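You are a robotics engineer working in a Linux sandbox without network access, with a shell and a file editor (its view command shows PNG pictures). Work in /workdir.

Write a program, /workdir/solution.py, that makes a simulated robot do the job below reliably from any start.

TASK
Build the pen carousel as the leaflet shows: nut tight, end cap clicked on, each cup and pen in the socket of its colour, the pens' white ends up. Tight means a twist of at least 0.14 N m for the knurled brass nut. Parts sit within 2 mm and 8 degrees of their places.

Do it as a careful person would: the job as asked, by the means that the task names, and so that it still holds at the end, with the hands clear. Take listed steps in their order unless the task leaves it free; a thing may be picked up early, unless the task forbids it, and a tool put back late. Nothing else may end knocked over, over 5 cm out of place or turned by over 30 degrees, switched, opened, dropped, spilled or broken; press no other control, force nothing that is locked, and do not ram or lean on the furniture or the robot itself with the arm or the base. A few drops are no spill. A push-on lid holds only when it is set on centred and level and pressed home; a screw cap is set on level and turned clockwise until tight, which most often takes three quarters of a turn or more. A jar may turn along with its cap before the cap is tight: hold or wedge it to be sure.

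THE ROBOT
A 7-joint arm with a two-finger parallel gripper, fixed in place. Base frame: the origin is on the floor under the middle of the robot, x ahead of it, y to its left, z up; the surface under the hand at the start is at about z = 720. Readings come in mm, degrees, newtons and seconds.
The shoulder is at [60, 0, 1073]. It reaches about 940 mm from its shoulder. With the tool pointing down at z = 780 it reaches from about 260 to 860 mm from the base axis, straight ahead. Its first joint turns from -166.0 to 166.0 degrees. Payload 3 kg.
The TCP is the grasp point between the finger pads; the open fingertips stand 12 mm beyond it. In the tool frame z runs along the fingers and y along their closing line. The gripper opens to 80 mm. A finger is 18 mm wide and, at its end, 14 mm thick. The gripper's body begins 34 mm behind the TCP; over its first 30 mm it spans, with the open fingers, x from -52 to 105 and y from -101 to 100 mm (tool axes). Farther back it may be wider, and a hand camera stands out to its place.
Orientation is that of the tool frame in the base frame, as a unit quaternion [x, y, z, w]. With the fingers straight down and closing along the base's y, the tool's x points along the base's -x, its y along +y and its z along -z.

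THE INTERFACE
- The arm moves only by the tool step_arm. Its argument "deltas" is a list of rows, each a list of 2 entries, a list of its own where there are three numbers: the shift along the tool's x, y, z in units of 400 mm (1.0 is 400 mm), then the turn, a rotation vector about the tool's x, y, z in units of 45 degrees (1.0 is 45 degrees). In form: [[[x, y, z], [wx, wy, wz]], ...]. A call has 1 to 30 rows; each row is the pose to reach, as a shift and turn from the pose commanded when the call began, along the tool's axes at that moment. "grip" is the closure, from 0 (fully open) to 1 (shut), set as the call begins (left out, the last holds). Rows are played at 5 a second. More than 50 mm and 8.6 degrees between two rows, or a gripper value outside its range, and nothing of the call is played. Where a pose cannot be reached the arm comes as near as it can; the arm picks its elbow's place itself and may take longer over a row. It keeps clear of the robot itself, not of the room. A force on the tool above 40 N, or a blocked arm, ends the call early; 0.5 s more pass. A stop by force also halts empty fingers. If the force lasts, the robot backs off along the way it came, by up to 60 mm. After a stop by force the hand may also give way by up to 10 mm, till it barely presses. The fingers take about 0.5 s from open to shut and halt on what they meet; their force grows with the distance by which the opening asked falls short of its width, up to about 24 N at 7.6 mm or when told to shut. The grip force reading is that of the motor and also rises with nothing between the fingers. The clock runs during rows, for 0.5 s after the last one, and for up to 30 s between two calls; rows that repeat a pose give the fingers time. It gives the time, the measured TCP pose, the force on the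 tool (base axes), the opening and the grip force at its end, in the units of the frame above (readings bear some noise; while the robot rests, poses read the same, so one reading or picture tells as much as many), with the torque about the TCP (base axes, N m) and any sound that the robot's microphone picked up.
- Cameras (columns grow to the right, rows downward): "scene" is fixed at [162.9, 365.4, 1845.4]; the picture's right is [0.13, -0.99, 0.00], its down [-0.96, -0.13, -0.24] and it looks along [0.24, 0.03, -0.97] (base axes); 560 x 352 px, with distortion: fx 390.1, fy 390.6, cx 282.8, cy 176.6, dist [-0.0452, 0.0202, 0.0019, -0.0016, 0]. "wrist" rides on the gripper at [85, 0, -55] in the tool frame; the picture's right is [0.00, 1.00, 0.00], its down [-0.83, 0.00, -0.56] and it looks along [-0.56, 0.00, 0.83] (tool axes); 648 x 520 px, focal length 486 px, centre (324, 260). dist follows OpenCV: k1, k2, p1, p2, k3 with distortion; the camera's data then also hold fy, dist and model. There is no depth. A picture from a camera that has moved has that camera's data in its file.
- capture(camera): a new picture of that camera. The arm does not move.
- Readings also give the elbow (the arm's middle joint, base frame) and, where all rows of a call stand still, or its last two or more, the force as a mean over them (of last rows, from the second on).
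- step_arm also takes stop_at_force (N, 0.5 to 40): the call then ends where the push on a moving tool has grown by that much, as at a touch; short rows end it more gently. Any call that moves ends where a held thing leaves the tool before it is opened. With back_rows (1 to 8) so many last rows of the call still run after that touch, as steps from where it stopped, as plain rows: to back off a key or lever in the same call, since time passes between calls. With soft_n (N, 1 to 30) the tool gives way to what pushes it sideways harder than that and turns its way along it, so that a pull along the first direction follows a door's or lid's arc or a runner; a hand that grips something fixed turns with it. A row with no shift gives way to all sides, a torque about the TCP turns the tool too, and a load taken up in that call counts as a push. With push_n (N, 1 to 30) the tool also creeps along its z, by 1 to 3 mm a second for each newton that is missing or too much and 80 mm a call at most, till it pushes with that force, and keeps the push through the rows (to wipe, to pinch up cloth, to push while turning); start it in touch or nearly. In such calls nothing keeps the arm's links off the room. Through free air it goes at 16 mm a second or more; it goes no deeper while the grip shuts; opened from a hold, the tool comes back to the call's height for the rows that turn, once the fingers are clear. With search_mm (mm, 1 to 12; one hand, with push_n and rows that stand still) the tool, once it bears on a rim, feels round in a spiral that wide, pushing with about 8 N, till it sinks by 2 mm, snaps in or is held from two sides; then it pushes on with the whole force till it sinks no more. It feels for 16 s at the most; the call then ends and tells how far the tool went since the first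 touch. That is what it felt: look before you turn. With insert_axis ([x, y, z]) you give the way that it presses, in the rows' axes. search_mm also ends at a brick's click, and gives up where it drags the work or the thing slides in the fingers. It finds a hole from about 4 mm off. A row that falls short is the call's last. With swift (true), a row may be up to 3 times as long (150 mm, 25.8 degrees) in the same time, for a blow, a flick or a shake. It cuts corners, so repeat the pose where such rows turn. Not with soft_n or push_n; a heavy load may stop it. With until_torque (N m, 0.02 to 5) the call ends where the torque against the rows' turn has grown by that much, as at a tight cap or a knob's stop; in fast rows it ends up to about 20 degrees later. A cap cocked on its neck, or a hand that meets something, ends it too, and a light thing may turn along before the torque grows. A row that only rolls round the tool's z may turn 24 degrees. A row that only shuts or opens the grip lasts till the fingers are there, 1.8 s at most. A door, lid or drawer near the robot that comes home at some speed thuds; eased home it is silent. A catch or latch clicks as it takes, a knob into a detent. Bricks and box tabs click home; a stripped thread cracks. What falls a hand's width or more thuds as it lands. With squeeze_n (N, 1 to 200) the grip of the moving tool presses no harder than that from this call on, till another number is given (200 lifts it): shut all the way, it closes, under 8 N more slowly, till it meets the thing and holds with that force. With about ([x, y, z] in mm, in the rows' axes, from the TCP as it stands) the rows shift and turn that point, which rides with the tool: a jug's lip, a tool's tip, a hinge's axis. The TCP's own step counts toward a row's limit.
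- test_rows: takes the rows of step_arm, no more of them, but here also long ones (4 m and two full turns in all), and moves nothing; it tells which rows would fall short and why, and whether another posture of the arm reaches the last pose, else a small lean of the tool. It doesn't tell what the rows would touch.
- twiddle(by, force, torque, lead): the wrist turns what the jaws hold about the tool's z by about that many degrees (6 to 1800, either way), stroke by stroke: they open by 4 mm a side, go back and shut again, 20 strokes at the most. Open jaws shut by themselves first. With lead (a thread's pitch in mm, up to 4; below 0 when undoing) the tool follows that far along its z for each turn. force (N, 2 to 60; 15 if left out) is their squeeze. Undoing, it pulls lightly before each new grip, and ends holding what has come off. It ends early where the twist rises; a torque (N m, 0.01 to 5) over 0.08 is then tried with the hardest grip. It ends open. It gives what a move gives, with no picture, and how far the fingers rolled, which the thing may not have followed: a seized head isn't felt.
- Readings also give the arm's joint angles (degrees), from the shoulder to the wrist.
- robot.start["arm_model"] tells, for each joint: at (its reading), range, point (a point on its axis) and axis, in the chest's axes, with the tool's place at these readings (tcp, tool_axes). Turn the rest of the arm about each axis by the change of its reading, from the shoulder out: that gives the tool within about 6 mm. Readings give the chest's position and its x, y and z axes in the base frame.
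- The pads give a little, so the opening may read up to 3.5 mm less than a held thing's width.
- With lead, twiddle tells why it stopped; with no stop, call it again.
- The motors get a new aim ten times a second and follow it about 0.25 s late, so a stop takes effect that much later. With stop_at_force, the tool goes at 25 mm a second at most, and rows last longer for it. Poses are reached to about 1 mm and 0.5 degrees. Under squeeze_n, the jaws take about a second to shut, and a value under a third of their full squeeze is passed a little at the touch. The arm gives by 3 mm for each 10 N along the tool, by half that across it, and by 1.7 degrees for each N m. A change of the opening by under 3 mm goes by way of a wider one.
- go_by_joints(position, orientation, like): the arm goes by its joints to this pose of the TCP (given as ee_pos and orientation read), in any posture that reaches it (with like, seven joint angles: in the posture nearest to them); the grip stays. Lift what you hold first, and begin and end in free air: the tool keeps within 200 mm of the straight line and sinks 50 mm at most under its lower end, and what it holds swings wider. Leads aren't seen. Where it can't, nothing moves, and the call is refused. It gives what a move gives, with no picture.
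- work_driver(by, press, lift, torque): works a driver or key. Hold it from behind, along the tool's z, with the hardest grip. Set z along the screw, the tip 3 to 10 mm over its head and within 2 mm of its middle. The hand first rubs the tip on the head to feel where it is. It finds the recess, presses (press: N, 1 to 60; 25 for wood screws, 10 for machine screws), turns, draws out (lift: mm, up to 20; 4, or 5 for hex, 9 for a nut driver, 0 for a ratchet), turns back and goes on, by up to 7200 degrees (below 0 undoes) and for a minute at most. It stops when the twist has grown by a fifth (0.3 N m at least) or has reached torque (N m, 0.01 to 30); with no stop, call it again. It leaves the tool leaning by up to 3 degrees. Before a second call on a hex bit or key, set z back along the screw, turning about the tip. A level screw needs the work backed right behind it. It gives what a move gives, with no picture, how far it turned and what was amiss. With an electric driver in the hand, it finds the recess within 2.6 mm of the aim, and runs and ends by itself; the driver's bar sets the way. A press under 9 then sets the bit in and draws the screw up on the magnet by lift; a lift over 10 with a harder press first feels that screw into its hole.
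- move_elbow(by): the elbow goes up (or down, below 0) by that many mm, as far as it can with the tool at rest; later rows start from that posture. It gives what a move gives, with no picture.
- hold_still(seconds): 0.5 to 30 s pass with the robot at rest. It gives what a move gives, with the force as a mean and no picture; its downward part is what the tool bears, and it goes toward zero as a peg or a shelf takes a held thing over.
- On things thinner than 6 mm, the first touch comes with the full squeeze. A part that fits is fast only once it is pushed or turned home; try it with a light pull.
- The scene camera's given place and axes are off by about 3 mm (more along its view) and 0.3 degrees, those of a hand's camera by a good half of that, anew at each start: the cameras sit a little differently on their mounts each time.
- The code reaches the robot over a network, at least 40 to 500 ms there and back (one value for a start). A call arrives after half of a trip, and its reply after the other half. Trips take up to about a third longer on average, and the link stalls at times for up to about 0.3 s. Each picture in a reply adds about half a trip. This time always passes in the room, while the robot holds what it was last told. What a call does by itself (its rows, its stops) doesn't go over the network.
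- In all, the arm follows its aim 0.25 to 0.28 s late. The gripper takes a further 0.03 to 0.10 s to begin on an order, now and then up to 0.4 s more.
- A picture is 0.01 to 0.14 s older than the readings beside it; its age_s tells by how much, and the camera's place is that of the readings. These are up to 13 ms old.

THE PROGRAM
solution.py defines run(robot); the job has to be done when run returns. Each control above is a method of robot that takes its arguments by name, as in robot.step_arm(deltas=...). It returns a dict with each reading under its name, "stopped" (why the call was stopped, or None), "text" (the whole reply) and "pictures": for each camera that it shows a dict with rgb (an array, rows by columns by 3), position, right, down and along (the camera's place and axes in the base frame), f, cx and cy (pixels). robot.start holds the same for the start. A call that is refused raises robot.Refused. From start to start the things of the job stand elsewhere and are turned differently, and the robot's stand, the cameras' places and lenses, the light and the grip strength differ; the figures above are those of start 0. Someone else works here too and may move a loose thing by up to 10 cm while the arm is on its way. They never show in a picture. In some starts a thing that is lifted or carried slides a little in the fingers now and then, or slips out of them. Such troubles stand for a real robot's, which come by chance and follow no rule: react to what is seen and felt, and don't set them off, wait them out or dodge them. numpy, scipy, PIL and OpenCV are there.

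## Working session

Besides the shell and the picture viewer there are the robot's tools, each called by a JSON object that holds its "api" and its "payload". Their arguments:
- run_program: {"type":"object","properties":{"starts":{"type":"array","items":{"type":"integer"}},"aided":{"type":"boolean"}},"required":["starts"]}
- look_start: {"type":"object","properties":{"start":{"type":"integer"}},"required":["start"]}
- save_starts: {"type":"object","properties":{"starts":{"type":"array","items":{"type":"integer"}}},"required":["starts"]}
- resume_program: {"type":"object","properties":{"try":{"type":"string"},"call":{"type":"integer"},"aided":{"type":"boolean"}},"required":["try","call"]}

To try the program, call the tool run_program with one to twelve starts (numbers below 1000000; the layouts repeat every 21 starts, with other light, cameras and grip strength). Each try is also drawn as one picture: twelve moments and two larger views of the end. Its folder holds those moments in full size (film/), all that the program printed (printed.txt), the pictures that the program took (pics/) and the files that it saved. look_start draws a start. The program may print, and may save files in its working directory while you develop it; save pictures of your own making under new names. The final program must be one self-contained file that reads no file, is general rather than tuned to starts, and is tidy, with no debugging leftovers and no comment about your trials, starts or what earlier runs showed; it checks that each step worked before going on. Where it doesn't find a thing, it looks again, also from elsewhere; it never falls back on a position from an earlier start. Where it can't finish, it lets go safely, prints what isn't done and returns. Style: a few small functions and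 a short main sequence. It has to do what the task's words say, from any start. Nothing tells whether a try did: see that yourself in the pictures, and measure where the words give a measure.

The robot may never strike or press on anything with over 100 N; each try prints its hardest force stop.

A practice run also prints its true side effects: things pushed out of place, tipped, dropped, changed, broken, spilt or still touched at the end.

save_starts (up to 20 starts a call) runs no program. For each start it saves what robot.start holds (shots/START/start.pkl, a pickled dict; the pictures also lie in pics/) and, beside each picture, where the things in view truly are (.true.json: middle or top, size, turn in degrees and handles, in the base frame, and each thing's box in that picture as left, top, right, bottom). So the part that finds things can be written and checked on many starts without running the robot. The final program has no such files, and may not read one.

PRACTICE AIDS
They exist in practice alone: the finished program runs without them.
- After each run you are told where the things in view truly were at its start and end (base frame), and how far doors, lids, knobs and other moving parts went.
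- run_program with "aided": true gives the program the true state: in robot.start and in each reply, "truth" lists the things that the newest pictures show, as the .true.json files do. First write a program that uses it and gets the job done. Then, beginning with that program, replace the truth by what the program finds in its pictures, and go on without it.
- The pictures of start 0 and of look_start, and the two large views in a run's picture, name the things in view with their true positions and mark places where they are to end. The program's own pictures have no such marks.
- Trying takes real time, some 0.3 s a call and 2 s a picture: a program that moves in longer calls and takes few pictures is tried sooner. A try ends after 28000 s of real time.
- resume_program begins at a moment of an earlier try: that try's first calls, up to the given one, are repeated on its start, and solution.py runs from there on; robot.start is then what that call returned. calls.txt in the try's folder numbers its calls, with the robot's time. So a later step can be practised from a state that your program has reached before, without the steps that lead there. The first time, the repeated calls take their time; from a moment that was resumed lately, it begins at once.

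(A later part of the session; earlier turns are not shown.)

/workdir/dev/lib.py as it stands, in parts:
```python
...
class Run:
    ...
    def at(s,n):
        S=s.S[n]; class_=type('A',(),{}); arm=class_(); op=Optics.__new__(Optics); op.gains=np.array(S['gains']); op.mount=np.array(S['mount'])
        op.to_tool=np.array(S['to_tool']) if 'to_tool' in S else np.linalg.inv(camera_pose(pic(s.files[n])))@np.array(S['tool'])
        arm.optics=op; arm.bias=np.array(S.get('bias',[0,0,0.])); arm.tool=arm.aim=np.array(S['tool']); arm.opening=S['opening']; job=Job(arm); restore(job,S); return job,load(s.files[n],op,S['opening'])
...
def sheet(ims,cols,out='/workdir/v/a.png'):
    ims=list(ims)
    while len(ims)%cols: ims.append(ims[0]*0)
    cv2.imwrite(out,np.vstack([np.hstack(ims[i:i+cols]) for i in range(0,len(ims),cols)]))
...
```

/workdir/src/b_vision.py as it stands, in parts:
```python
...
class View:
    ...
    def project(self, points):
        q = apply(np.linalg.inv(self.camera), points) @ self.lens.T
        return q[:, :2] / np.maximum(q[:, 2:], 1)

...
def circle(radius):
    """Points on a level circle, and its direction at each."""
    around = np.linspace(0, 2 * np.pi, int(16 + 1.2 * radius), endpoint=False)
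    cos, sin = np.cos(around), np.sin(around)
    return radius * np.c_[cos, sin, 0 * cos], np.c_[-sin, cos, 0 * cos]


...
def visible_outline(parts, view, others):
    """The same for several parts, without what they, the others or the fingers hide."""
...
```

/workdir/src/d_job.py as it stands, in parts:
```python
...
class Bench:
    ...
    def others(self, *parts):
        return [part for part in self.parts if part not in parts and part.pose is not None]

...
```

```bash
cd /workdir && cat src/d_job.py
```

```text
# ---------------------------------------------------------------- the bench: where things are

ON_TABLE = (3, 3, 0, 0, 0, 0)           # spreads of a thing that stands upright
TURNING = (3, 3, 0, 0, 0, 3)
IN_FINGERS = (2, 0.5, 2, 0.7, 2, 3)     # along and about the tool's axes
ON_MOUNT = (3, 3, 3, 0.3, 0.3, 0.3)
GOOD = 0.4                              # agreement of a part's edges with a picture that shows it
SURE = 0.55                             # score of a sighting that can be trusted
SPINDLE_TOP = TABLE + SHAPES["foot"].height


def is_sure(part, score):
    return score > SURE * (0.6 if part.kind == "turntable" else 1)


class Bench:
    def __init__(self, arm):
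        self.arm = arm
        self.parts = [Part(kind, colour) for kind in SHAPES for colour in (COLOURS if kind in ("cup", "pen") else [""])]
        self.foot, self.turntable, self.ring = (self.of_kind(kind)[0] for kind in ("foot", "turntable", "ring"))
        self.foot.fitted = True
        self.held, self.in_tool = None, None
        self.solids = {}
        self.views = []

    def of_kind(self, kind):
        return [part for part in self.parts if part.kind == kind]

    def others(self, *parts):
        return [part for part in self.parts if part not in parts and part.pose is not None]

    def obstacles(self, *without):
        columns = [c for part in self.others(self.held, *without) for c in part.columns()]
        if not self.turntable.fitted and self.turntable not in (self.held, *without):
            columns.append((*self.turntable.place[:2], 96, TABLE, TABLE + 14))
        return Obstacles(columns, list(self.solids.values()))

    def look(self):
        view = self.arm.look()
        if self.held:
            self.held.pose = view.tool @ self.in_tool
        return view

    def travel(self, tool, opening=None):
        """Goes to a pose over the top of everything."""
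        arm, obstacles = self.arm, self.obstacles()
        load = [np.zeros(3)]
        if self.held:
            radius = self.held.shape.radius + 20
            load = apply(self.in_tool, box_points(((-radius, -radius, 0), (radius, radius, 1)), 10))
        for height in np.arange(max(arm.aim[2, 3], tool[2, 3]), 1200, 10):
            up, over = (raised(t, height - t[2, 3]) for t in (arm.aim, tool))
            if all(obstacles.clearance(t, 80) > 20 and obstacles.gap(apply(t, load)) > 12
                   for t in [up] + path(up, over)):
                break
        arm.rise_to(up[2, 3])
        arm.move(over, opening)
        arm.lift_elbow()
        if over[2, 3] > tool[2, 3] + 0.5:
            arm.move(tool)

    def sweep(self, radius, pitch, azimuths):
        """Pictures from high over the table, on an arc round the robot."""
        if abs(azimuths[0] - azimuth(self.arm.position)) > abs(azimuths[-1] - azimuth(self.arm.position)):
            azimuths = azimuths[::-1]
        self.arm.rise_to(1100)
        views = []
        for angle in azimuths:
            self.arm.move(tool_pose(SHOULDER + radius * heading(angle) + 70 * Z, angle, 34 - pitch), 80)
            self.arm.lift_elbow()
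            views.append(self.look())
        return views

    def identify(self, views, parts):
        """Places the parts where the views agree best; returns those that weren't seen clearly."""
        missing = []
        for part in parts:
            part.pose = None
        for kind in SHAPES:
            group = [part for part in parts if part.kind == kind]
            seen = [view.everywhere(group) for view in views if group]
            for part in group:
                found = np.array([s for one in seen for s in one[part] if self.is_free(part, s[1:])] + [(0, 0, 0)])
                together = np.linalg.norm(found[:, None, 1:] - found[:, 1:], axis=2) < 7
                found = found[together[(together @ found[:, 0] ** 3).argmax()]]
                if is_sure(part, found[:, 0].max()):
                    part.pose = pose((*np.average(found[:, 1:], 0, found[:, 0] ** 3), part.rest))
                    if part is self.turntable:
                        part.pose = part.pose @ pose(turn=socket_turn(views, part) * Z)
                        refine(views, [part], part.pose, TURNING)
                else:
                    missing.append(part)
        pens = [part for part in parts if part.kind == "pen"]
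        if pens and (set(pens) & set(missing) or not self.sort_pens(views, pens)):
            missing = [part for part in parts if part in missing or part in pens]
        return missing

    def sort_pens(self, views, pens):
        """Pens are found by their white ends; this gives each place the pen of the colour seen there."""
        hues = np.array([[pen_hue(views, pen, self.others(pen))] for pen in pens])
        errors = abs(wrap(hues - [PEN_HUES[pen.colour] for pen in pens]))
        places, owners = linear_sum_assignment(errors ** 2)
        for owner, place in zip(owners, [pen.pose for pen in pens]):
            pens[owner].pose = place
        return errors[places, owners].max() < 25

    def is_free(self, part, xy):
        """Whether the part could be standing there: not inside another one, nor on the leaflet."""
        if "leaflet" in self.solids:
            behind, along, _ = apply(np.linalg.inv(self.solids["leaflet"][0]), (*xy, TABLE))
            if behind > 0 and abs(along) < LEAFLET_WIDTH / 2:
                return False
        return all(np.linalg.norm(other.place[:2] - xy) > other.shape.radius + part.shape.radius - 20 * other.fitted
                   for other in self.others(part, self.held))

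    def survey(self):
        """Finds all the parts, the pens' block and the leaflet."""
        views = self.sweep(480, 8, np.arange(-35, 106, 28))
        self.arm.optics.balance(views)
        middle = 35 if self.identify(views, [self.foot]) else azimuth(self.foot.place)
        views += self.sweep(630, 20, middle + np.arange(-55, 56, 22))
        missing = self.identify(views, self.parts)
        for radius, pitch, offset in ((560, 10, 10), (420, 2, 0), (650, 14, -10)):
            if missing:
                views += self.sweep(radius, pitch, middle + offset + np.arange(-72, 73, 18))
                missing = self.identify(views, missing)
        if missing:
            raise Trouble("can't find: " + ", ".join(part.name for part in missing))
        self.views = views
        self.map_leaflet()
        self.calibrate()
        self.arm.learn_bias()
        for part in self.others(self.turntable, self.ring):
            refine(views, [part], part.pose, ON_TABLE, self.others(part), (3, 2))
        self.map_block()

    def map_leaflet(self):
        score, frame = find_leaflet(self.views, self.foot.place)
        if score > 0.8:
            lean, half = np.radians(23), LEAFLET_WIDTH / 2 + 6
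            self.solids["leaflet"] = frame, np.array([(-np.cos(lean), 0, np.sin(lean), 4), (1, 0, 0, 220),
                                                      (0, 1, 0, half), (0, -1, 0, half), (0, 0, 1, 272)])

    def map_block(self):
        pens = np.array([pen.place[:2] for pen in self.of_kind("pen")], np.float32)
        centre, size, angle = cv2.minAreaRect(pens)
        a, b = np.array(size) / 2 + 25
        self.solids["block"] = pose((*centre, TABLE), angle * Z), np.array(
            [(1, 0, 0, a), (-1, 0, 0, a), (0, 1, 0, b), (0, -1, 0, b), (0, 0, 1, 37)])

    def calibrate(self):
        """Learns how the camera sits, from pictures of the turntable taken with the wrist turned all round."""
        turntable, optics = self.turntable, self.arm.optics
        others, far_views = self.others(turntable), self.views
        refine(far_views, [turntable], turntable.pose, TURNING, others, mount_spread=ON_MOUNT)
        first = optics.mount
        for _ in range(3):
            angle, views, obstacles = azimuth(turntable.place), [], self.obstacles()
            spot = SHOULDER + heading(angle) * min(np.hypot(*(turntable.place - SHOULDER)[:2]), 740)
            for roll, height in ((-90, 180), (0, 115), (90, 180), (180, 115)):
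                tool = tool_pose((*spot[:2], TABLE + height), angle + roll)
                while obstacles.clearance(tool, 80) < 20:
                    tool = raised(tool, 10)
                self.travel(tool)
                views.append(self.look())
            refine(views + far_views, [turntable], turntable.pose, TURNING, others, (8, 5, 3, 2, 1.5), ON_MOUNT)
            if min(agreement(view, [turntable], others) for view in views) > 0.7:
                return
            optics.mount = first
            far_views = self.search(turntable)
        raise Trouble("can't calibrate the camera")

    def search(self, part):
        """Looks all over the table for a part that isn't where it was; for a pen, for all that are left."""
        lost = [p for p in self.of_kind("pen") if not p.fitted] if part.kind == "pen" else [part]
        last, angle, views = [p.pose for p in lost], azimuth(part.place), []
        for radius, pitch in ((520, 12), (630, 20), (420, 2)):
            views += self.sweep(radius, pitch, angle + np.arange(-30, 31, 20))
            if not self.identify(views, lost):
                return views
        for p, place in zip(lost, last):
            p.pose = place
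        raise Trouble(f"can't find the {part.name}")

    def locate(self, part, view):
        """Measures a loose part near where it was last seen. False if the picture doesn't show it."""
        others = self.others(part)
        if part is not self.turntable:
            found = sightings(view, [part], part.place, 15 if part.kind == "pen" else 125)[part]
            found = [s for s in found if self.is_free(part, s[1:])]
            if not found or not is_sure(part, found[0][0]):
                return False
            part.pose = pose((*found[0][1:], part.rest))
        if part is self.ring:
            scan(view, [part], part.pose, (0, 0, 0, 0, 0, np.arange(-30, 30, 2)), others, 2)
        refine([view], [part], part.pose, TURNING if part in (self.ring, self.turntable) else ON_TABLE, others)
        if part.kind == "pen" and abs(wrap(pen_hue([view], part, others) - PEN_HUES[part.colour])) > 30:
            return False
        return agreement(view, [part], others) > GOOD

    def measure_carousel(self, view):
        """Brings the place of the foot and the turn of the turntable up to date. False if they don't show."""
        body = [part for part in self.parts if part.fitted and part.kind in ("foot", "bearing")]
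        if self.turntable.fitted:
            body = [self.turntable]
        riders = [part for part in self.parts if part.fitted and part not in body]
        before, others = body[0].pose, self.others(*body)
        if self.turntable.fitted and agreement(view, body, others) < 0.45:
            self.turntable.pose = before @ pose(turn=socket_turn([view], self.turntable, [self.held] * bool(self.held)) * Z)
            for part in riders:
                part.pose = self.turntable.pose @ np.linalg.inv(before) @ part.pose
            before = self.turntable.pose
        refine([view], body, before, TURNING if self.turntable.fitted else ON_TABLE, others)
        for part in riders:
            part.pose = body[0].pose @ np.linalg.inv(before) @ part.pose
        return agreement(view, body, others) > GOOD

    def measure_held(self, view):
        """Brings the held part's place in the fingers up to date. False if it doesn't show there."""
        part, tool = self.held, view.tool
        spread = IN_FINGERS if part.kind in ("ring", "turntable") else IN_FINGERS[:5] + (0,)
        refine([view], [part], tool, spread, windows=(6, 4, 2.5, 2))
        if agreement(view, [part]) < 0.5:
            part.pose = tool @ self.in_tool
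            scan(view, [part], tool, (np.arange(-8, 8.1, 1), 0, np.arange(-3, 14, 1), 0, np.arange(-15, 15.1, 2.5), 0), blur=2.5)
            refine([view], [part], tool, spread, windows=(6, 4, 2.5, 2))
        if agreement(view, [part]) < 0.5:
            return False
        self.in_tool = np.linalg.inv(tool) @ part.pose
        return True


# ---------------------------------------------------------------- the job

def grip_height(shape, tilt):
    """Height of the TCP above the part's underside, with the fingertips just clear of what is under them."""
    lean = np.radians(abs(tilt))
    return max(shape.hold, shape.ledge + 1.4 + FINGERTIP * np.cos(lean) + 9 * np.sin(lean))


class Job(Bench):
    def grips(self, part, obstacles):
        """Ways to grip a part where it stands, best first."""
        yaws = np.arange(0, 360, 7.5)
        if part is self.turntable:
            yaws = angle_of(part.pose[:, 0]) + np.arange(30, 390, 60)
        tilts = (0, -5, 5, -10, 10, -15, 15, -20, 20, 27, 35)
        tools = [tool_pose(part.place + grip_height(part.shape, tilt) * Z, yaw, tilt) for tilt in tilts for yaw in yaws]
        return ranked(tools, obstacles, part.shape.width + 12, 160, 20)

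    def first_in_reach(self, choices, lift):
        refused = []
        for clearance, tool in choices:
            if clearance > 1.5 and all(np.linalg.norm(turn_between(tool, other)) > 14 for other in refused):
                above = raised(tool, lift)
                if self.arm.reaches(path(self.arm.aim, above) + path(above, tool)):
                    return tool
                refused.append(tool)
        raise Trouble("no room for the hand")

    def pick(self, part):
        """Looks for the part and grips it."""
        shape, arm = part.shape, self.arm
        lift = 70 if part.kind == "pen" else 175 - min(grip_height(shape, 0), 40)
        for _ in range(6):
            expected = part.place
            tool = self.first_in_reach(self.grips(part, self.obstacles(part)), lift)
            self.travel(raised(tool, lift), 80)
            if not self.locate(part, self.look()):
                self.search(part)
                continue
            if np.linalg.norm(part.place - expected) > 5:
                continue
            near = max(shape.height + FINGERTIP + 12 - (tool[2, 3] - part.place[2]), 15)
            arm.move(pose(part.place - expected + near * Z) @ tool, shape.width + 12)
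            view, others = self.look(), self.others(part)
            refine([view], [part], part.pose, TURNING if part in (self.ring, self.turntable) else ON_TABLE, others)
            if agreement(view, [part], others) > GOOD and self.take(part, tool[:3, 3] + part.place - expected):
                return
            arm.rise_to(tool[2, 3] + lift)
        raise Trouble(f"can't get hold of the {part.name}")

    def take(self, part, position):
        """Goes down round the part and shuts the fingers. True if they hold it."""
        arm = self.arm
        arm.move(pose(position - arm.aim[:3, 3] + (arm.aim[2, 3] - position[2] - 6) * Z) @ arm.aim)
        if not arm.feel(position + 3 * Z, 3, 8):
            return False
        arm.feel(position, 1, 5)
        arm.grip(0)
        if abs(arm.opening - part.shape.width) > 4:
            arm.grip(part.shape.width + 12)
            return False
        self.held, self.in_tool = part, np.linalg.inv(arm.tool) @ part.pose
        self.in_tool[1, 3] = -self.in_tool[1, 2] * (arm.position[2] - part.place[2])
        return True

    def let_go(self):
        part, self.held = self.held, None
        part.pose = self.arm.tool @ self.in_tool
        self.arm.grip(part.shape.width + 10)

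    def free_spots(self, near):
        """Places on the bare table that are well away from everything, the nearest first."""
        cell, size, radius = 10.0, 121, self.held.shape.radius
        corner = self.foot.place[:2] - cell * (size // 2)
        bare = (mosaic(self.views, "wood", corner, size, cell) > 0.5).astype(np.uint8)
        bare = cv2.erode(bare, np.ones((2 * int(radius / cell) + 7,) * 2))
        spots = corner + cell * np.argwhere(bare)[:, ::-1]
        out = np.linalg.norm(spots - SHOULDER[:2], axis=1)
        keep = (out > 380) & (out < 700)
        for other in self.others(self.held):
            room = {"foot": 210, "pen": 115}.get(other.kind, other.shape.radius + 55) + radius
            keep &= np.linalg.norm(spots - other.place[:2], axis=1) > room
        return sorted(spots[keep], key=lambda spot: np.linalg.norm(spot - near[:2]))

    def put_down(self):
        """Stands the held part on a free spot of the table."""
        part, arm = self.held, self.arm
        for spot in self.free_spots(arm.position)[::5]:
            tools = [pose((*spot, TABLE), turn * Z) @ np.linalg.inv(self.in_tool) for turn in range(0, 360, 15)]
            choices = ranked(tools, self.obstacles(), part.shape.width + 10, 160, roll_of(arm.aim))
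            if choices and choices[0][0] > 4:
                tool = self.first_in_reach(choices, 160)
                self.travel(raised(tool, 15))
                arm.feel(tool[:3, 3] - Z, 1.5, 4)
                self.let_go()
                part.pose = pose((*part.place[:2], TABLE), angle_of(part.pose[:, 0]) * Z)
                arm.rise_to(TABLE + 175)
                return
        raise Trouble("no free spot on the table")

    def make_room(self):
        """Sets aside the parts that the growing carousel would put out of the hand's reach."""
        x, y, _ = self.foot.place
        order = self.in_order()
        for index, part in enumerate(order):
            distance = np.hypot(*(part.place - self.foot.place)[:2])
            if part.kind in ("bearing", "turntable", "pen") or distance > 230:
                continue
            stack = [(99, 38), (45, 93), (15, 138)] + [(93, 73)] * (part.kind == "cup")
            obstacles = self.obstacles(*order[:index + 1])
            obstacles.columns = np.vstack([obstacles.columns] + [(x, y, r, TABLE, TABLE + top) for r, top in stack])
            choices = self.grips(part, obstacles)
            if distance < 104 + part.shape.radius or not choices or choices[0][0] < 4:
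                self.attempt(self.set_aside, part)

    def set_aside(self, part):
        if not self.held:
            self.pick(part)
        self.put_down()

    def goal(self, part):
        """The pose in which the part is to end."""
        frame = self.turntable.pose if self.turntable.fitted else self.foot.pose
        frame = raised(frame, TABLE + part.shape.seat - frame[2, 3])
        if part.colour:
            return frame @ pose(turn=60 * COLOURS.index(part.colour) * Z) @ pose((70 if part.kind == "cup" else 33) * X)
        return frame

    def tool_for(self, turn, height=0.0):
        """The tool pose that has the held part upright at a height over its place, turned by an angle."""
        tool = self.goal(self.held) @ pose(height * Z, turn * Z) @ np.linalg.inv(self.in_tool)
        return raised(tool, 0 if self.held.colour else max(0, SPINDLE_TOP - PALM + 2 - tool[2, 3]))

    def best_turn(self, lift):
        """The turn of the held part on its place that leaves the hand most room."""
        part = self.held
        turns = np.arange(0, 360, 60 if part is self.ring else 7.5)
        tools = [self.tool_for(turn) for turn in turns]
        beneath = [] if part.colour else [p for p in self.parts if p.fitted]
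        choices = ranked(tools, self.obstacles(*beneath), part.shape.width + 10, lift, roll_of(self.arm.aim))
        tool = self.first_in_reach(choices, lift)
        return next(turn for turn, option in zip(turns, tools) if option is tool)

    def line_up(self):
        """Measures the held part and the carousel. Returns where the TCP must be for the part to be in its place."""
        part, view = self.held, self.look()
        if abs(self.arm.opening - part.shape.width) > 4:
            raise Slipped("it slipped out of the fingers")
        if not self.measure_held(view):
            raise Trouble("can't see it in the fingers")
        if part is not self.turntable and not self.measure_carousel(view):
            raise Trouble("can't see the carousel")
        return view.tool[:3, 3] + self.goal(part)[:3, 3] - part.place

    def depth(self):
        """How far the held part is below the mouth of its place."""
        return TABLE + self.held.shape.mouth - (self.arm.tool @ self.in_tool)[2, 3]

    def insert(self):
        """Carries the held part to its place and lowers it as far as it goes."""
        part, arm, shape = self.held, self.arm, self.held.shape
        rise = shape.mouth - shape.seat
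        clear = rise + 20 if part.colour else SPINDLE_TOP - TABLE - shape.seat + 15
        turn = self.best_turn(clear)
        self.travel(self.tool_for(turn, clear))
        self.line_up()
        for _ in range(6):
            arm.move(self.tool_for(turn, rise + 6))
            home = self.line_up()
            if np.linalg.norm(turn_between(arm.tool, self.tool_for(turn))) > 1.2:
                continue
            arm.feel(home + (rise + 3) * Z, 1, 7)
            if not arm.feel(home + max(rise - 7, 0) * Z, 0.7, 7) and self.depth() < 3.5:
                arm.push(8, search_mm=3)
                home[:2] = arm.position[:2]
            if self.depth() > 3.5 and self.lower(home):
                return
            arm.rise_to(home[2] + rise + 6)
        raise Trouble("it won't go into its place")

    def lower(self, home):
        """Lowers the part, once it has entered its place. True if it went as deep as it should."""
        part, arm = self.held, self.arm
        if part.kind in ("nut", "cap"):
            arm.feel(home, 0.8, 5)
            return True
        lowest = home[2] - 1.5 if part.colour else max(home[2] - 1.5, SPINDLE_TOP - PALM + 2)
        if arm.position[2] > lowest + 8:
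            arm.feel(np.r_[home[:2], lowest + 5], 3, 9)
        arm.feel(np.r_[home[:2], lowest], 0.8, 5)
        return arm.position[2] < lowest + 3.5

    def withdraw(self, part):
        """Lifts the hand off a part that is in its place."""
        goal = self.goal(part)
        part.pose = goal @ pose(turn=(angle_of(part.pose[:, 0]) - angle_of(goal[:, 0])) * Z)
        part.fitted = True
        self.arm.rise_to(max(TABLE + 185, self.arm.position[2] + 60))

    def check(self, part):
        view = self.look()
        self.measure_carousel(view)
        if part is self.ring:
            refine([view], [part], part.pose, (0.3, 0.3, 0, 0, 0, 3), self.others(part))
        return agreement(view, [part], self.others(part)) > GOOD

    def tighten(self, nut):
        arm = self.arm
        tool = tool_pose((*self.foot.place[:2], nut.place[2] + FINGERTIP + 1), azimuth(self.foot.place) + 45)
        arm.rise_to(tool[2, 3] + 25)
        arm.move(raised(tool, 25))
        arm.move(tool)
        for _ in range(3):
            reply = arm.read(arm.robot.twiddle(by=1800, force=15, torque=0.18, lead=1.25))
            if "rose to the torque" in reply["text"]:
                return
        raise Trouble("the nut doesn't get tight")

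    def press_cap(self):
        for force in (6, 12, 18, 24, 30):
            if "click" in self.arm.push(force, 8)["text"]:
                return

    def fit(self, part):
        if not self.held:
            self.pick(part)
        self.insert()
        if part.kind == "cap":
            self.press_cap()
        self.let_go()
        if part.kind == "nut":
            self.tighten(part)
        self.withdraw(part)
        self.check(part)

    def attempt(self, step, part):
        """Runs a step, and runs it again after trouble."""
        for tries_left in range(1, -1, -1):
            try:
                return step(part)
            except Trouble as trouble:
                print(f"{part.name}: {trouble}")
                if self.held and abs(self.arm.opening - part.shape.width) > 4:
                    self.held, part.pose = None, pose((*self.arm.position[:2], part.rest))
                    self.arm.grip(80)
                    self.search(part)
                elif self.held and step != self.set_aside:
                    self.put_down()
                if not tries_left:
                    raise

    def in_order(self):
        kinds = ("bearing", "turntable", "sleeve", "ring", "collar", "nut", "cap", "cup", "pen")
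        return [part for kind in kinds for part in self.of_kind(kind)]


def run(robot):
    job = Job(Arm(robot))
    try:
        job.survey()
        job.make_room()
        for part in job.in_order():
            try:
                job.attempt(job.fit, part)
            except Trouble:
                if part.kind not in ("cap", "cup", "pen"):
                    raise
    except (Trouble, robot.Refused) as trouble:
        print("Not finished:", trouble)
```

```bash
cd /workdir && cat dev/lib.py dev/ed.py dev/t9.py; ls runs/016_start6 | head; grep -v '^ *[0-9]* *\(\. \|test None\|PIC\)' runs/016_start6/log.txt | tail -90 | cut -c1-220
```

```text
import json,glob,os,sys
exec(''.join(open(f).read() for f in sorted(glob.glob('/workdir/src/[a-y]_*.py'))))
CAMT=np.eye(4); CAMT[:3,3]=[85,0,-55]; _a=np.radians(34.2); CAMT[:3,:3]=np.array([[0,1,0],[-np.cos(_a),0,-np.sin(_a)],[-np.sin(_a),0,np.cos(_a)]]).T
import pickle
np.set_printoptions(suppress=True,linewidth=200)
def pic(f):
    c=json.load(open(f[:-4]+'.json')); c['rgb']=cv2.imread(f)[...,::-1]; return c
def load(f,optics,opening=80):
    v=View(pic(f),opening,optics); v.file=f; return v
class Run:
    def __init__(s,name):
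        s.d=d=glob.glob('/workdir/runs/'+name)[0]; s.calls,s.S=pickle.load(open(d+'/calls.pkl','rb')); fs=sorted(glob.glob(d+'/pics/*wrist.png'))
        s.files=dict(zip([i for i,c in enumerate(s.calls,1) if c[0]=='capture'],fs[1:])); s.first=fs[0]
        s.T0=min(s.S.items())[1]
    def at(s,n):
        S=s.S[n]; class_=type('A',(),{}); arm=class_(); op=Optics.__new__(Optics); op.gains=np.array(S['gains']); op.mount=np.array(S['mount'])
        op.to_tool=np.array(S['to_tool']) if 'to_tool' in S else np.linalg.inv(camera_pose(pic(s.files[n])))@np.array(S['tool'])
        arm.optics=op; arm.bias=np.array(S.get('bias',[0,0,0.])); arm.tool=arm.aim=np.array(S['tool']); arm.opening=S['opening']; job=Job(arm); restore(job,S); return job,load(s.files[n],op,S['opening'])
def restore(job,S):
    for p in job.parts:
        m,p.fitted=S['parts'][p.name]; p.pose=None if m is None else np.array(m)
        if p.name==S['held']: job.held=p
    job.solids={k:tuple(np.array(x) for x in v) for k,v in S['solids'].items()}; job.in_tool=None if S['in_tool'] is None else np.array(S['in_tool'])
def overlay(view,parts,others=(),k=2,size=None):
    P,T=visible_outline(parts,view,others); uv=view.project(P); c=(uv.min(0)+uv.max(0))/2 if len(uv) else np.array([324,260]); size=size or 480
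    if len(uv): k=min(size/(np.ptp(uv,axis=0).max()+30),6)
    M=np.array([[k,0,size/2-k*c[0]],[0,k,size/2-k*c[1]]]); im=cv2.warpAffine(np.ascontiguousarray(view.raw[...,::-1]),M,(size,size),flags=cv2.INTER_CUBIC)
    for q in uv: cv2.circle(im,tuple(np.round((k*(q-c)+size/2)*16).astype(int)),14,(0,255,0),-1,cv2.LINE_AA,4)
    return im
def sheet(ims,cols,out='/workdir/v/a.png'):
    ims=list(ims)
    while len(ims)%cols: ims.append(ims[0]*0)
    cv2.imwrite(out,np.vstack([np.hstack(ims[i:i+cols]) for i in range(0,len(ims),cols)]))
def truth(s):
    out={}
    for f in glob.glob(f'/workdir/shots/{s%21}/pics/*.true.json'):
        for o in json.load(open(f))['things']:
            w=o['name'].split(); out[(w[0]+' ' if w[-1] in('cup','pen') else '')+w[-1]]=o
    return out
import glob
def sub(a,b,n=1):
    fs=[f for f in sorted(glob.glob('/workdir/src/*.py')) if a in open(f).read()]
    assert len(fs)==1,(a,fs); s=open(fs[0]).read(); assert s.count(a)==n,(a,s.count(a)); open(fs[0],'w').write(s.replace(a,b))
from lib import *
import re
ims=[]
for name in ('016_start1','016_start3','016_start6','016_start9'):
    r=Run(name); seen=set()
    for l in open(r.d+'/log.txt'):
        m=re.match(r' *(\d+) +< locate (\w+ pen)\[.* = (\w+)',l)
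        if m and m[2] not in seen:
            seen.add(m[2]); job,v=r.at(int(m[1])); p=[q for q in job.parts if q.name==m[2]][0]; f=sightings(v,[p],p.place,15)[p][0]
            print(name,m[2],m[3],'%.2f'%f[0],(f[1:]-p.place[:2]).round(1),'hue %.0f'%wrap(pen_hue([v],p,job.others(p))-PEN_HUES[p.colour]),l.split(m[3])[-1].strip())
            if m[3]=='False' and len(ims)<5 or len(ims)==0: ims.append(overlay(v,[p],job.others(p),size=400))
    for l in open(r.d+'/log.txt'):
        m=re.match(r' *(\d+) +< measure_held  = False',l)
        if m and len(ims)<10:
            job,v=r.at(int(m[1])); print(name,l.strip()); ims.append(overlay(v,[job.held],size=400))
sheet(ims,4)
calls.pkl
calls.txt
film
film.png
log.txt
pics
printed.txt
solution.py
 694   > search  blue pen[572.6 267.4 728. ]0.0 t=1345
 703     < sort_pens  = True  
 703    < identify  = []  
 703   < search blue pen[572.7 267.  728. ]0.0 = [,,]  
 704   < first_in_reach  = [572.7 267.  856. ]roll17tilt-0.0 clear 27.0 
 707   < locate blue pen[572.7 267.  728. ]0.0 = False  
 707   > search  blue pen[572.7 267.  728. ]0.0 t=1368
 716     < sort_pens  = True  
 716    < identify  = []  
 716   < search blue pen[573.2 266.9 728. ]0.0 = [,,]  
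 717   < first_in_reach  = [573.2 266.9 856. ]roll18tilt-0.0 clear 27.0 
 720   < locate blue pen[573.2 266.9 728. ]0.0 = False  
 720   > search  blue pen[573.2 266.9 728. ]0.0 t=1391
 729     < sort_pens  = True  
 729    < identify  = []  
 729   < search blue pen[573.2 267.8 728. ]0.0 = [,,]  
 730   < first_in_reach  = [573.2 267.8 856. ]roll17tilt-0.0 clear 27.0 
 733   < locate blue pen[573.2 267.8 728. ]0.0 = False  
 733   > search  blue pen[573.2 267.8 728. ]0.0 t=1414
 742     < sort_pens  = True  
 742    < identify  = []  
 742   < search blue pen[573.4 267.5 728. ]0.0 = [,,]  
 743   < first_in_reach  = [573.4 267.5 856. ]roll17tilt-0.0 clear 27.0 
 746   < locate blue pen[573.4 267.5 728. ]0.0 = False  
 746   > search  blue pen[573.4 267.5 728. ]0.0 t=1437
 755     < sort_pens  = True  
 755    < identify  = []  
 755   < search blue pen[572.3 266.5 728. ]0.0 = [,,]  
 755   ! pick Trouble("can't get hold of the blue pen")
 755  ! fit Trouble("can't get hold of the blue pen")
 755 > fit  blue pen[572.3 266.5 728. ]0.0 t=1450
 755  > pick  blue pen[572.3 266.5 728. ]0.0 t=1450
 756   < first_in_reach  = [572.3 266.5 856. ]roll18tilt-0.0 clear 27.0 
 759   < locate blue pen[572.3 266.5 728. ]0.0 = False  
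 759   > search  blue pen[572.3 266.5 728. ]0.0 t=1461
 768     < sort_pens  = True  
 768    < identify  = []  
 768   < search blue pen[573.  267.1 728. ]0.0 = [,,]  
 769   < first_in_reach  = [573.  267.1 856. ]roll17tilt-0.0 clear 27.0 
 772   < locate blue pen[573.  267.1 728. ]0.0 = False  
 772   > search  blue pen[573.  267.1 728. ]0.0 t=1484
 781     < sort_pens  = True  
 781    < identify  = []  
 781   < search blue pen[573.4 267.4 728. ]0.0 = [,,]  
 782   < first_in_reach  = [573.4 267.4 856. ]roll17tilt-0.0 clear 27.0 
 785   < locate blue pen[573.4 267.4 728. ]0.0 = False  
 785   > search  blue pen[573.4 267.4 728. ]0.0 t=1507
 794     < sort_pens  = True  
 794    < identify  = []  
 794   < search blue pen[572.4 266.9 728. ]0.0 = [,,]  
 795   < first_in_reach  = [572.4 266.9 856. ]roll17tilt-0.0 clear 27.0 
 798   < locate blue pen[572.4 266.9 728. ]0.0 = False  
 798   > search  blue pen[572.4 266.9 728. ]0.0 t=1529
 807     < sort_pens  = True  
 807    < identify  = []  
 807   < search blue pen[573.  266.7 728. ]0.0 = [,,]  
 808   < first_in_reach  = [573.  266.7 856. ]roll18tilt-0.0 clear 27.0 
 811   < locate blue pen[573.  266.7 728. ]0.0 = False  
 811   > search  blue pen[573.  266.7 728. ]0.0 t=1552
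 820     < sort_pens  = True  
 820    < identify  = []  
 820   < search blue pen[572.7 266.9 728. ]0.0 = [,,]  
 821   < first_in_reach  = [572.7 266.9 856. ]roll18tilt-0.0 clear 27.0 
 824   < locate blue pen[572.7 266.9 728. ]0.0 = False  
 824   > search  blue pen[572.7 266.9 728. ]0.0 t=1574
 833     < sort_pens  = True  
 833    < identify  = []  
 833   < search blue pen[573.  267.5 728. ]0.0 = [,,]  
 833   ! pick Trouble("can't get hold of the blue pen")
 833  ! fit Trouble("can't get hold of the blue pen")
 833 > fit  purple pen[595.6 312.5 728. ]0.0 t=1587
 833  > pick  purple pen[595.6 312.5 728. ]0.0 t=1587
 834   < first_in_reach  = [595.6 312.5 856. ]roll22tilt-0.0 clear 27.0 
 837   < locate purple pen[595.1 312.8 728. ]0.0 = True  [0.78]
 843   < take purple pen[595.1 313.  728. ]0.0 = True  [0.84]
 843  < pick purple pen[595.1 313.  728. ]0.0 = None  
 843  > insert  t=1605
 844    < first_in_reach  = [358.9 374.3 878.8]roll75tilt0.1 clear 12.6 
 844   < best_turn  = 270.00  
 848   < measure_held  = True in_tool [ -0.97   1.07 128.81] axis [ 0.6 -0.4] [0.86, 0.86]
 848   < measure_carousel  = True turntable[390.6 365.1 744. ]-135.6 [0.93, 0.94]
 850   < measure_held  = True in_tool [ -1.06   1.02 128.81] axis [ 0.7 -0.4] [0.87, 0.87]
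 850   < measure_carousel  = True turntable[391.1 364.9 744. ]-135.5 [0.93, 0.94]
 854   < lower  = True  
 854  < insert  = None  
 855  > withdraw  purple pen[360.  374.5 749.9]74.1 t=1627
 856  < withdraw purple pen[359.3 373.8 750. ]74.1 = None  
 857   < measure_carousel  = True turntable[391.  365.2 744. ]-135.6 [0.93, 0.94]
 857  < check purple pen[359.2 374.  750. ]74.1 = True  [0.73]
 857 < fit purple pen[359.2 374.  750. ]74.1 = None  
```

```bash
cd /workdir && n=$(grep -n "can't see the carousel" runs/016_start6/log.txt | head -1 | cut -d: -f1); sed -n "$((n-22)),$((n+45))p" runs/016_start6/log.txt | cut -c1-200
```

```text
 382   . step5 {'grip': 0.3} [306.1, 260.1, 787.2] F[-0.2, 0.4, 0.0] w55.8 j8 
 383   PIC
 384    . step2  [307.0, 259.8, 781.2] F[0.0, 0.3, 0.4] w55.8 j9 
 385    . step6 {'stop_at_force': 8} [307.7, 259.7, 763.8] F[0.4, -0.4, 0.0] w55.8 j10 
 386    . step4 {'stop_at_force': 5} [307.7, 259.7, 760.2] F[0.0, -0.1, 0.5] w55.8 j10 
 387    . step1 {'grip': 1.0} [307.7, 259.7, 760.4] F[-0.4, -0.6, 0.8] w43.1 j10 
 387   < take blue cup[306.7 259.1 720. ]0.0 = True  [0.83]
 387  < pick blue cup[306.7 259.1 720. ]0.0 = None  
 387  > insert  t=823
 388     test None
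 388    < first_in_reach  = [372.2 432.6 790.1]roll73tilt-4.9 clear 6.4 
 388   < best_turn  = 315.00  
 389   . step6  [307.3, 260.3, 907.9] F[0.1, -0.1, -0.3] w43.1 j5 
 390   . step10  [372.8, 433.8, 908.0] F[-1.3, -0.1, -0.2] w43.1 j6 
 391   . step4  [372.4, 432.6, 818.3] F[-0.8, 0.2, -0.2] w42.6 j4 
 392   PIC
 392   < measure_held  = True in_tool [ 2.73 -0.14 40.09] axis [-4.9  0.3] [0.59, 0.59]
 392   < measure_carousel  = True turntable[389.8 364.7 744. ]-135.8 [0.97, 0.97]
 393   . step3  [373.5, 432.5, 804.1] F[0.1, -0.3, -0.1] w42.6 j4 
 394   PIC
 394   < measure_held  = True in_tool [ 2.53 -0.28 40.24] axis [-4.9  0.5] [0.51, 0.51]
 394   < measure_carousel  = False turntable[389.8 364.5 744. ]39.2 [0.0, 0.35]
 394   ! insert Trouble("can't see the carousel")
 394  ! fit Trouble("can't see the carousel")
 394 > put_down  t=832
 395   test None
 395  < first_in_reach  = [170.6 444.  760.3]roll67tilt-4.9 clear 32.7 
 396  . step5  [373.8, 432.8, 913.1] F[0.6, 0.2, -0.5] w42.6 j5 
 397  . step7  [172.2, 445.3, 915.0] F[0.4, 0.0, 0.0] w42.6 j18 
 398  . step6  [170.6, 444.5, 774.6] F[-0.4, 0.5, 0.2] w42.6 j12 
 399  . step11 {'stop_at_force': 4} [171.6, 445.1, 760.6] F[-1.0, 0.1, 0.3] w42.6 j11 stopped in row 11: touch
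 400  . step1 {'grip': 0.32} [171.6, 445.1, 760.2] F[-0.3, 0.2, 0.7] w53.6 j11 
 401  . step6  [171.9, 446.0, 895.1] F[-0.6, -0.4, -0.5] w53.6 j18 
 401 < put_down  = None  
 401 > fit  blue cup[170.2 445.  720. ]75.0 t=846
 401  > pick  blue cup[170.2 445.  720. ]75.0 t=846
 402    test None
 402   < first_in_reach  = [170.2 445.  760. ]roll21tilt-0.0 clear 32.0 
 403   . step8 {'grip': 0.0} [170.3, 445.7, 895.2] F[-0.6, 0.4, 0.2] w79.6 j16 
 404   PIC
 404   < locate blue cup[170.  444.7 720. ]0.0 = True  [0.91]
 405   . step5 {'grip': 0.3} [170.2, 445.1, 785.3] F[0.0, 0.3, 0.8] w55.8 j9 
 406   PIC
 407    . step2  [170.9, 444.4, 779.6] F[-1.2, 0.6, 0.1] w55.8 j8 
 408    . step6 {'stop_at_force': 8} [170.0, 445.3, 762.8] F[0.9, -0.3, 0.4] w55.8 j7 
 409    . step3 {'stop_at_force': 5} [170.1, 445.2, 760.7] F[-0.1, -1.3, 0.0] w55.8 j7 
 410    . step1 {'grip': 1.0} [170.3, 445.1, 760.9] F[0.2, -0.3, 0.0] w43.3 j7 
 410   < take blue cup[170.3 444.3 720. ]0.0 = True  [0.83]
 410  < pick blue cup[170.3 444.3 720. ]0.0 = None  
 410  > insert  t=860
 411     test None
 411    < first_in_reach  = [400.8 295.6 790.6]roll88tilt-0.1 clear 5.4 
 411   < best_turn  = 112.50  
 412   . step6  [171.7, 443.7, 907.8] F[0.4, 1.5, 0.0] w43.3 j16 
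 413   . step9  [401.3, 295.4, 907.4] F[-0.2, -0.9, 0.3] w43.3 j-1 
 414   . step4  [403.5, 297.6, 827.3] F[-2.6, -2.8, 23.7] w43.5 j-3 
 415   PIC
 415   < measure_held  = True in_tool [-1.09  0.18 35.  ] axis [ 2.6 -0.3] [0.28, 0.89]
 415   < measure_carousel  = True turntable[390.9 365.5 744. ]-134.9 [0.32, 0.8]
 416   . step21  [401.8, 307.4, 827.6] F[-0.7, -4.0, 7.5] w43.2 j-8 stopped in row 5: the force on the tool passed its limit at 40 N (the readings are from after the stop); the commanded pose is now t
 416   ! insert Trouble('the arm was stopped: stopped in row 5: the force on the tool passed its limit at 40 N (the readings are from after the stop); the commanded pose is now the measured one')
 416  ! fit Trouble('the arm was stopped: stopped in row 5: the force on the tool passed its limit at 40 N (the readings are from after the stop); the commanded pose is now the measured one')
 416 > put_down  t=870
 417   test None
 417  < first_in_reach  = [170.5 445.8 755. ]roll66tilt2.6 clear 36.8 
 418  . step4  [401.2, 307.9, 905.9] F[0.7, -0.1, -0.7] w43.2 j-8 
 419  . step9  [170.2, 447.6, 906.2] F[0.1, -0.3, 0.3] w43.2 j11 
 420  . step6  [171.5, 447.2, 768.8] F[0.3, -0.6, 1.5] w43.2 j4 
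```

```bash
cd /workdir/dev && cat > t10.py <<'E'
from lib import *
r=Run('016_start6'); ims=[]
for n in (392,394,848,850):
    job,v=r.at(n); im=np.ascontiguousarray(v.raw[...,::-1]).copy()
    for parts,col in (([job.turntable],(0,255,0)),([job.held],(0,0,255))):
        P,T=visible_outline(parts,v,job.others(*parts) if parts[0] is job.turntable else ()); print(n,len(P))
        for q in v.project(P): cv2.circle(im,tuple(np.round(q).astype(int)),1,col,-1)
    ims.append(im)
sheet(ims,2)
E
OMP_NUM_THREADS=1 python t10.py
```

```text
392 10
392 75
394 7
394 75
848 88
848 46
850 89
850 46
```

View /workdir/v/a.png

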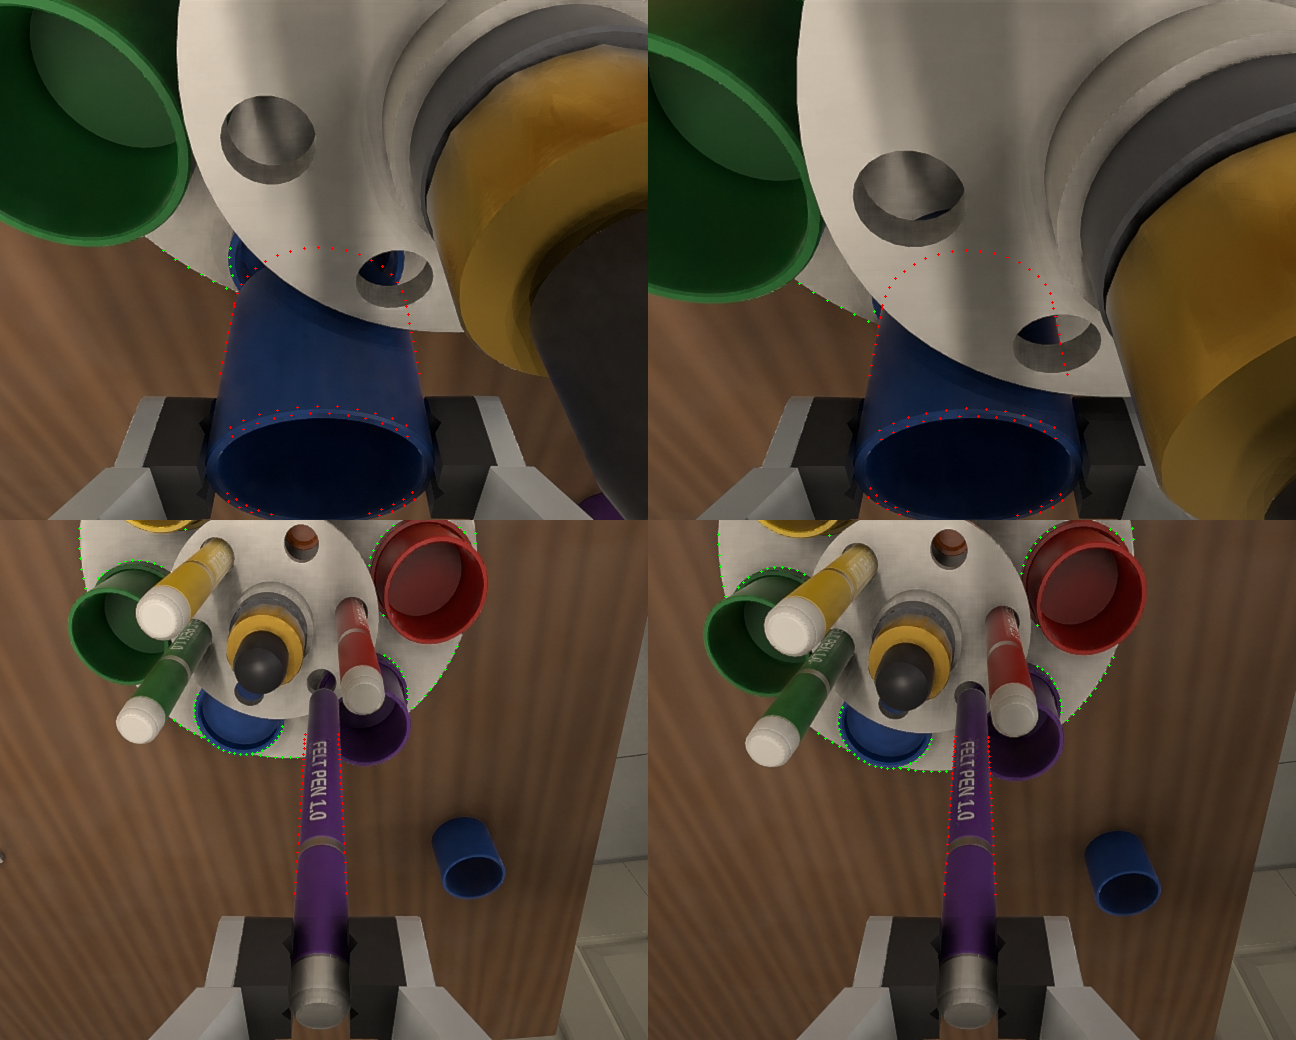

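```bash
cd /workdir && for f in runs/01[0-9]_start*/log.txt; do if grep -q "left the tool" $f; then echo == $f; grep -B4 -A1 "left the tool" $f | cut -c1-260; fi; done; ls runs; grep -h "heard" runs/016*/log.txt | cut -c1-200 | head -40
```

```text
== runs/012_start3/log.txt
  80  > insert  t=132
  81     test None
  81    < first_in_reach  = [477.5 512.7 816. ]roll44tilt0.1 clear 40.0
  81   < best_turn  = 22.50 
  82   . step6  [422.9, 237.7, 888.8] F[0.2, 0.6, -1.4] w0.0 stopped in row 6: the held thing left the tool; the commanded pose is now the measured one
  82   ! insert Trouble('the arm was stopped: stopped in row 6: the held thing left the tool; the commanded pose is now the measured one')
  82  ! fit Trouble('the arm was stopped: stopped in row 6: the held thing left the tool; the commanded pose is now the measured one')
== runs/014_start3/log.txt
 138  > insert  t=236
 139     test None
 139    < first_in_reach  = [477.7 510.4 816.1]roll52tilt-0.1 clear 40.0 
 139   < best_turn  =   
 140   . step6  [359.9, 357.6, 879.9] F[-0.5, 1.2, 0.3] w0.0 stopped in row 6: the held thing left the tool; the commanded pose is now the measured one
 140   ! insert Slipped('it slipped out of the fingers')
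== runs/016_start6/log.txt
 271     test None
 271    < first_in_reach  = [409.6 297.1 790.2]roll-86tilt-0.1 clear 6.3 
 271   < best_turn  = 285.00  
 272   . step6  [132.0, 708.5, 908.6] F[-0.8, 0.6, 0.9] w43.2 j6 
 273   . step21  [361.9, 373.8, 907.8] F[0.7, 0.0, 1.3] w0.0 j-20 heard: thud|stopped in row 18: the held thing left the tool; the commanded pose is now the measured one
 273   ! insert Slipped('it slipped out of the fingers')
== runs/016_start9/log.txt
 115  > insert  t=242
 116     test None
 116    < first_in_reach  = [515.6 257.8 816. ]roll60tilt0.0 clear 40.0 
 116   < best_turn  = 337.50  
 117   . step6  [371.6, 381.9, 886.6] F[-0.7, -0.1, 0.2] w0.0 j2 stopped in row 6: the held thing left the tool; the commanded pose is now the measured one
 117   ! insert Slipped('it slipped out of the fingers')
002_start0
003_start0
004_start0
005_start0
006_start0
007_start0
008_start0
009_start0
010_start0
011_start0
011_start1
011_start10
011_start11
011_start2
011_start3
011_start4
011_start5
011_start6
011_start7
011_start8
011_start9
012_start0
012_start3
012_start4
012_start9
013_start0
014_start0
014_start3
014_start4
014_start9
015_start9
016_start1
016_start3
016_start6
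016_start9
 236   . step8 {'push_n': 12, 'insert_axis': [0.01, 0.01, 1.0]} [439.5, 504.9, 852.8] F[-4.7, -0.6, 14.2] w17.1 j9 heard: snap
 237   . step8 {'push_n': 12, 'insert_axis': [0.0, -0.0, 1.0]} [478.1, 511.9, 853.8] F[-1.4, -0.2, 11.3] w17.1 j20 heard: snap
 231   . step8 {'push_n': 12, 'insert_axis': [0.0, -0.01, 1.0]} [391.0, 366.1, 853.0] F[0.2, -4.3, 11.5] w17.0 j-12 heard: snap
 235  . step1 {'grip': 0.65} [391.0, 366.3, 849.6] F[0.1, 0.2, -0.6] w28.2 j-12 heard: pop
 273   . step21  [361.9, 373.8, 907.8] F[0.7, 0.0, 1.3] w0.0 j-20 heard: thud|stopped in row 18: the held thing left the tool; the commanded pose is now the measured one
 297   . step8 {'push_n': 12, 'insert_axis': [0.01, 0.0, 1.0]} [515.2, 257.9, 853.6] F[0.1, 2.2, 11.9] w17.3 j-5 heard: snap
 301  . step1 {'grip': 0.65} [515.5, 257.5, 849.7] F[-0.3, -0.5, -0.5] w28.3 j-5 heard: pop
```

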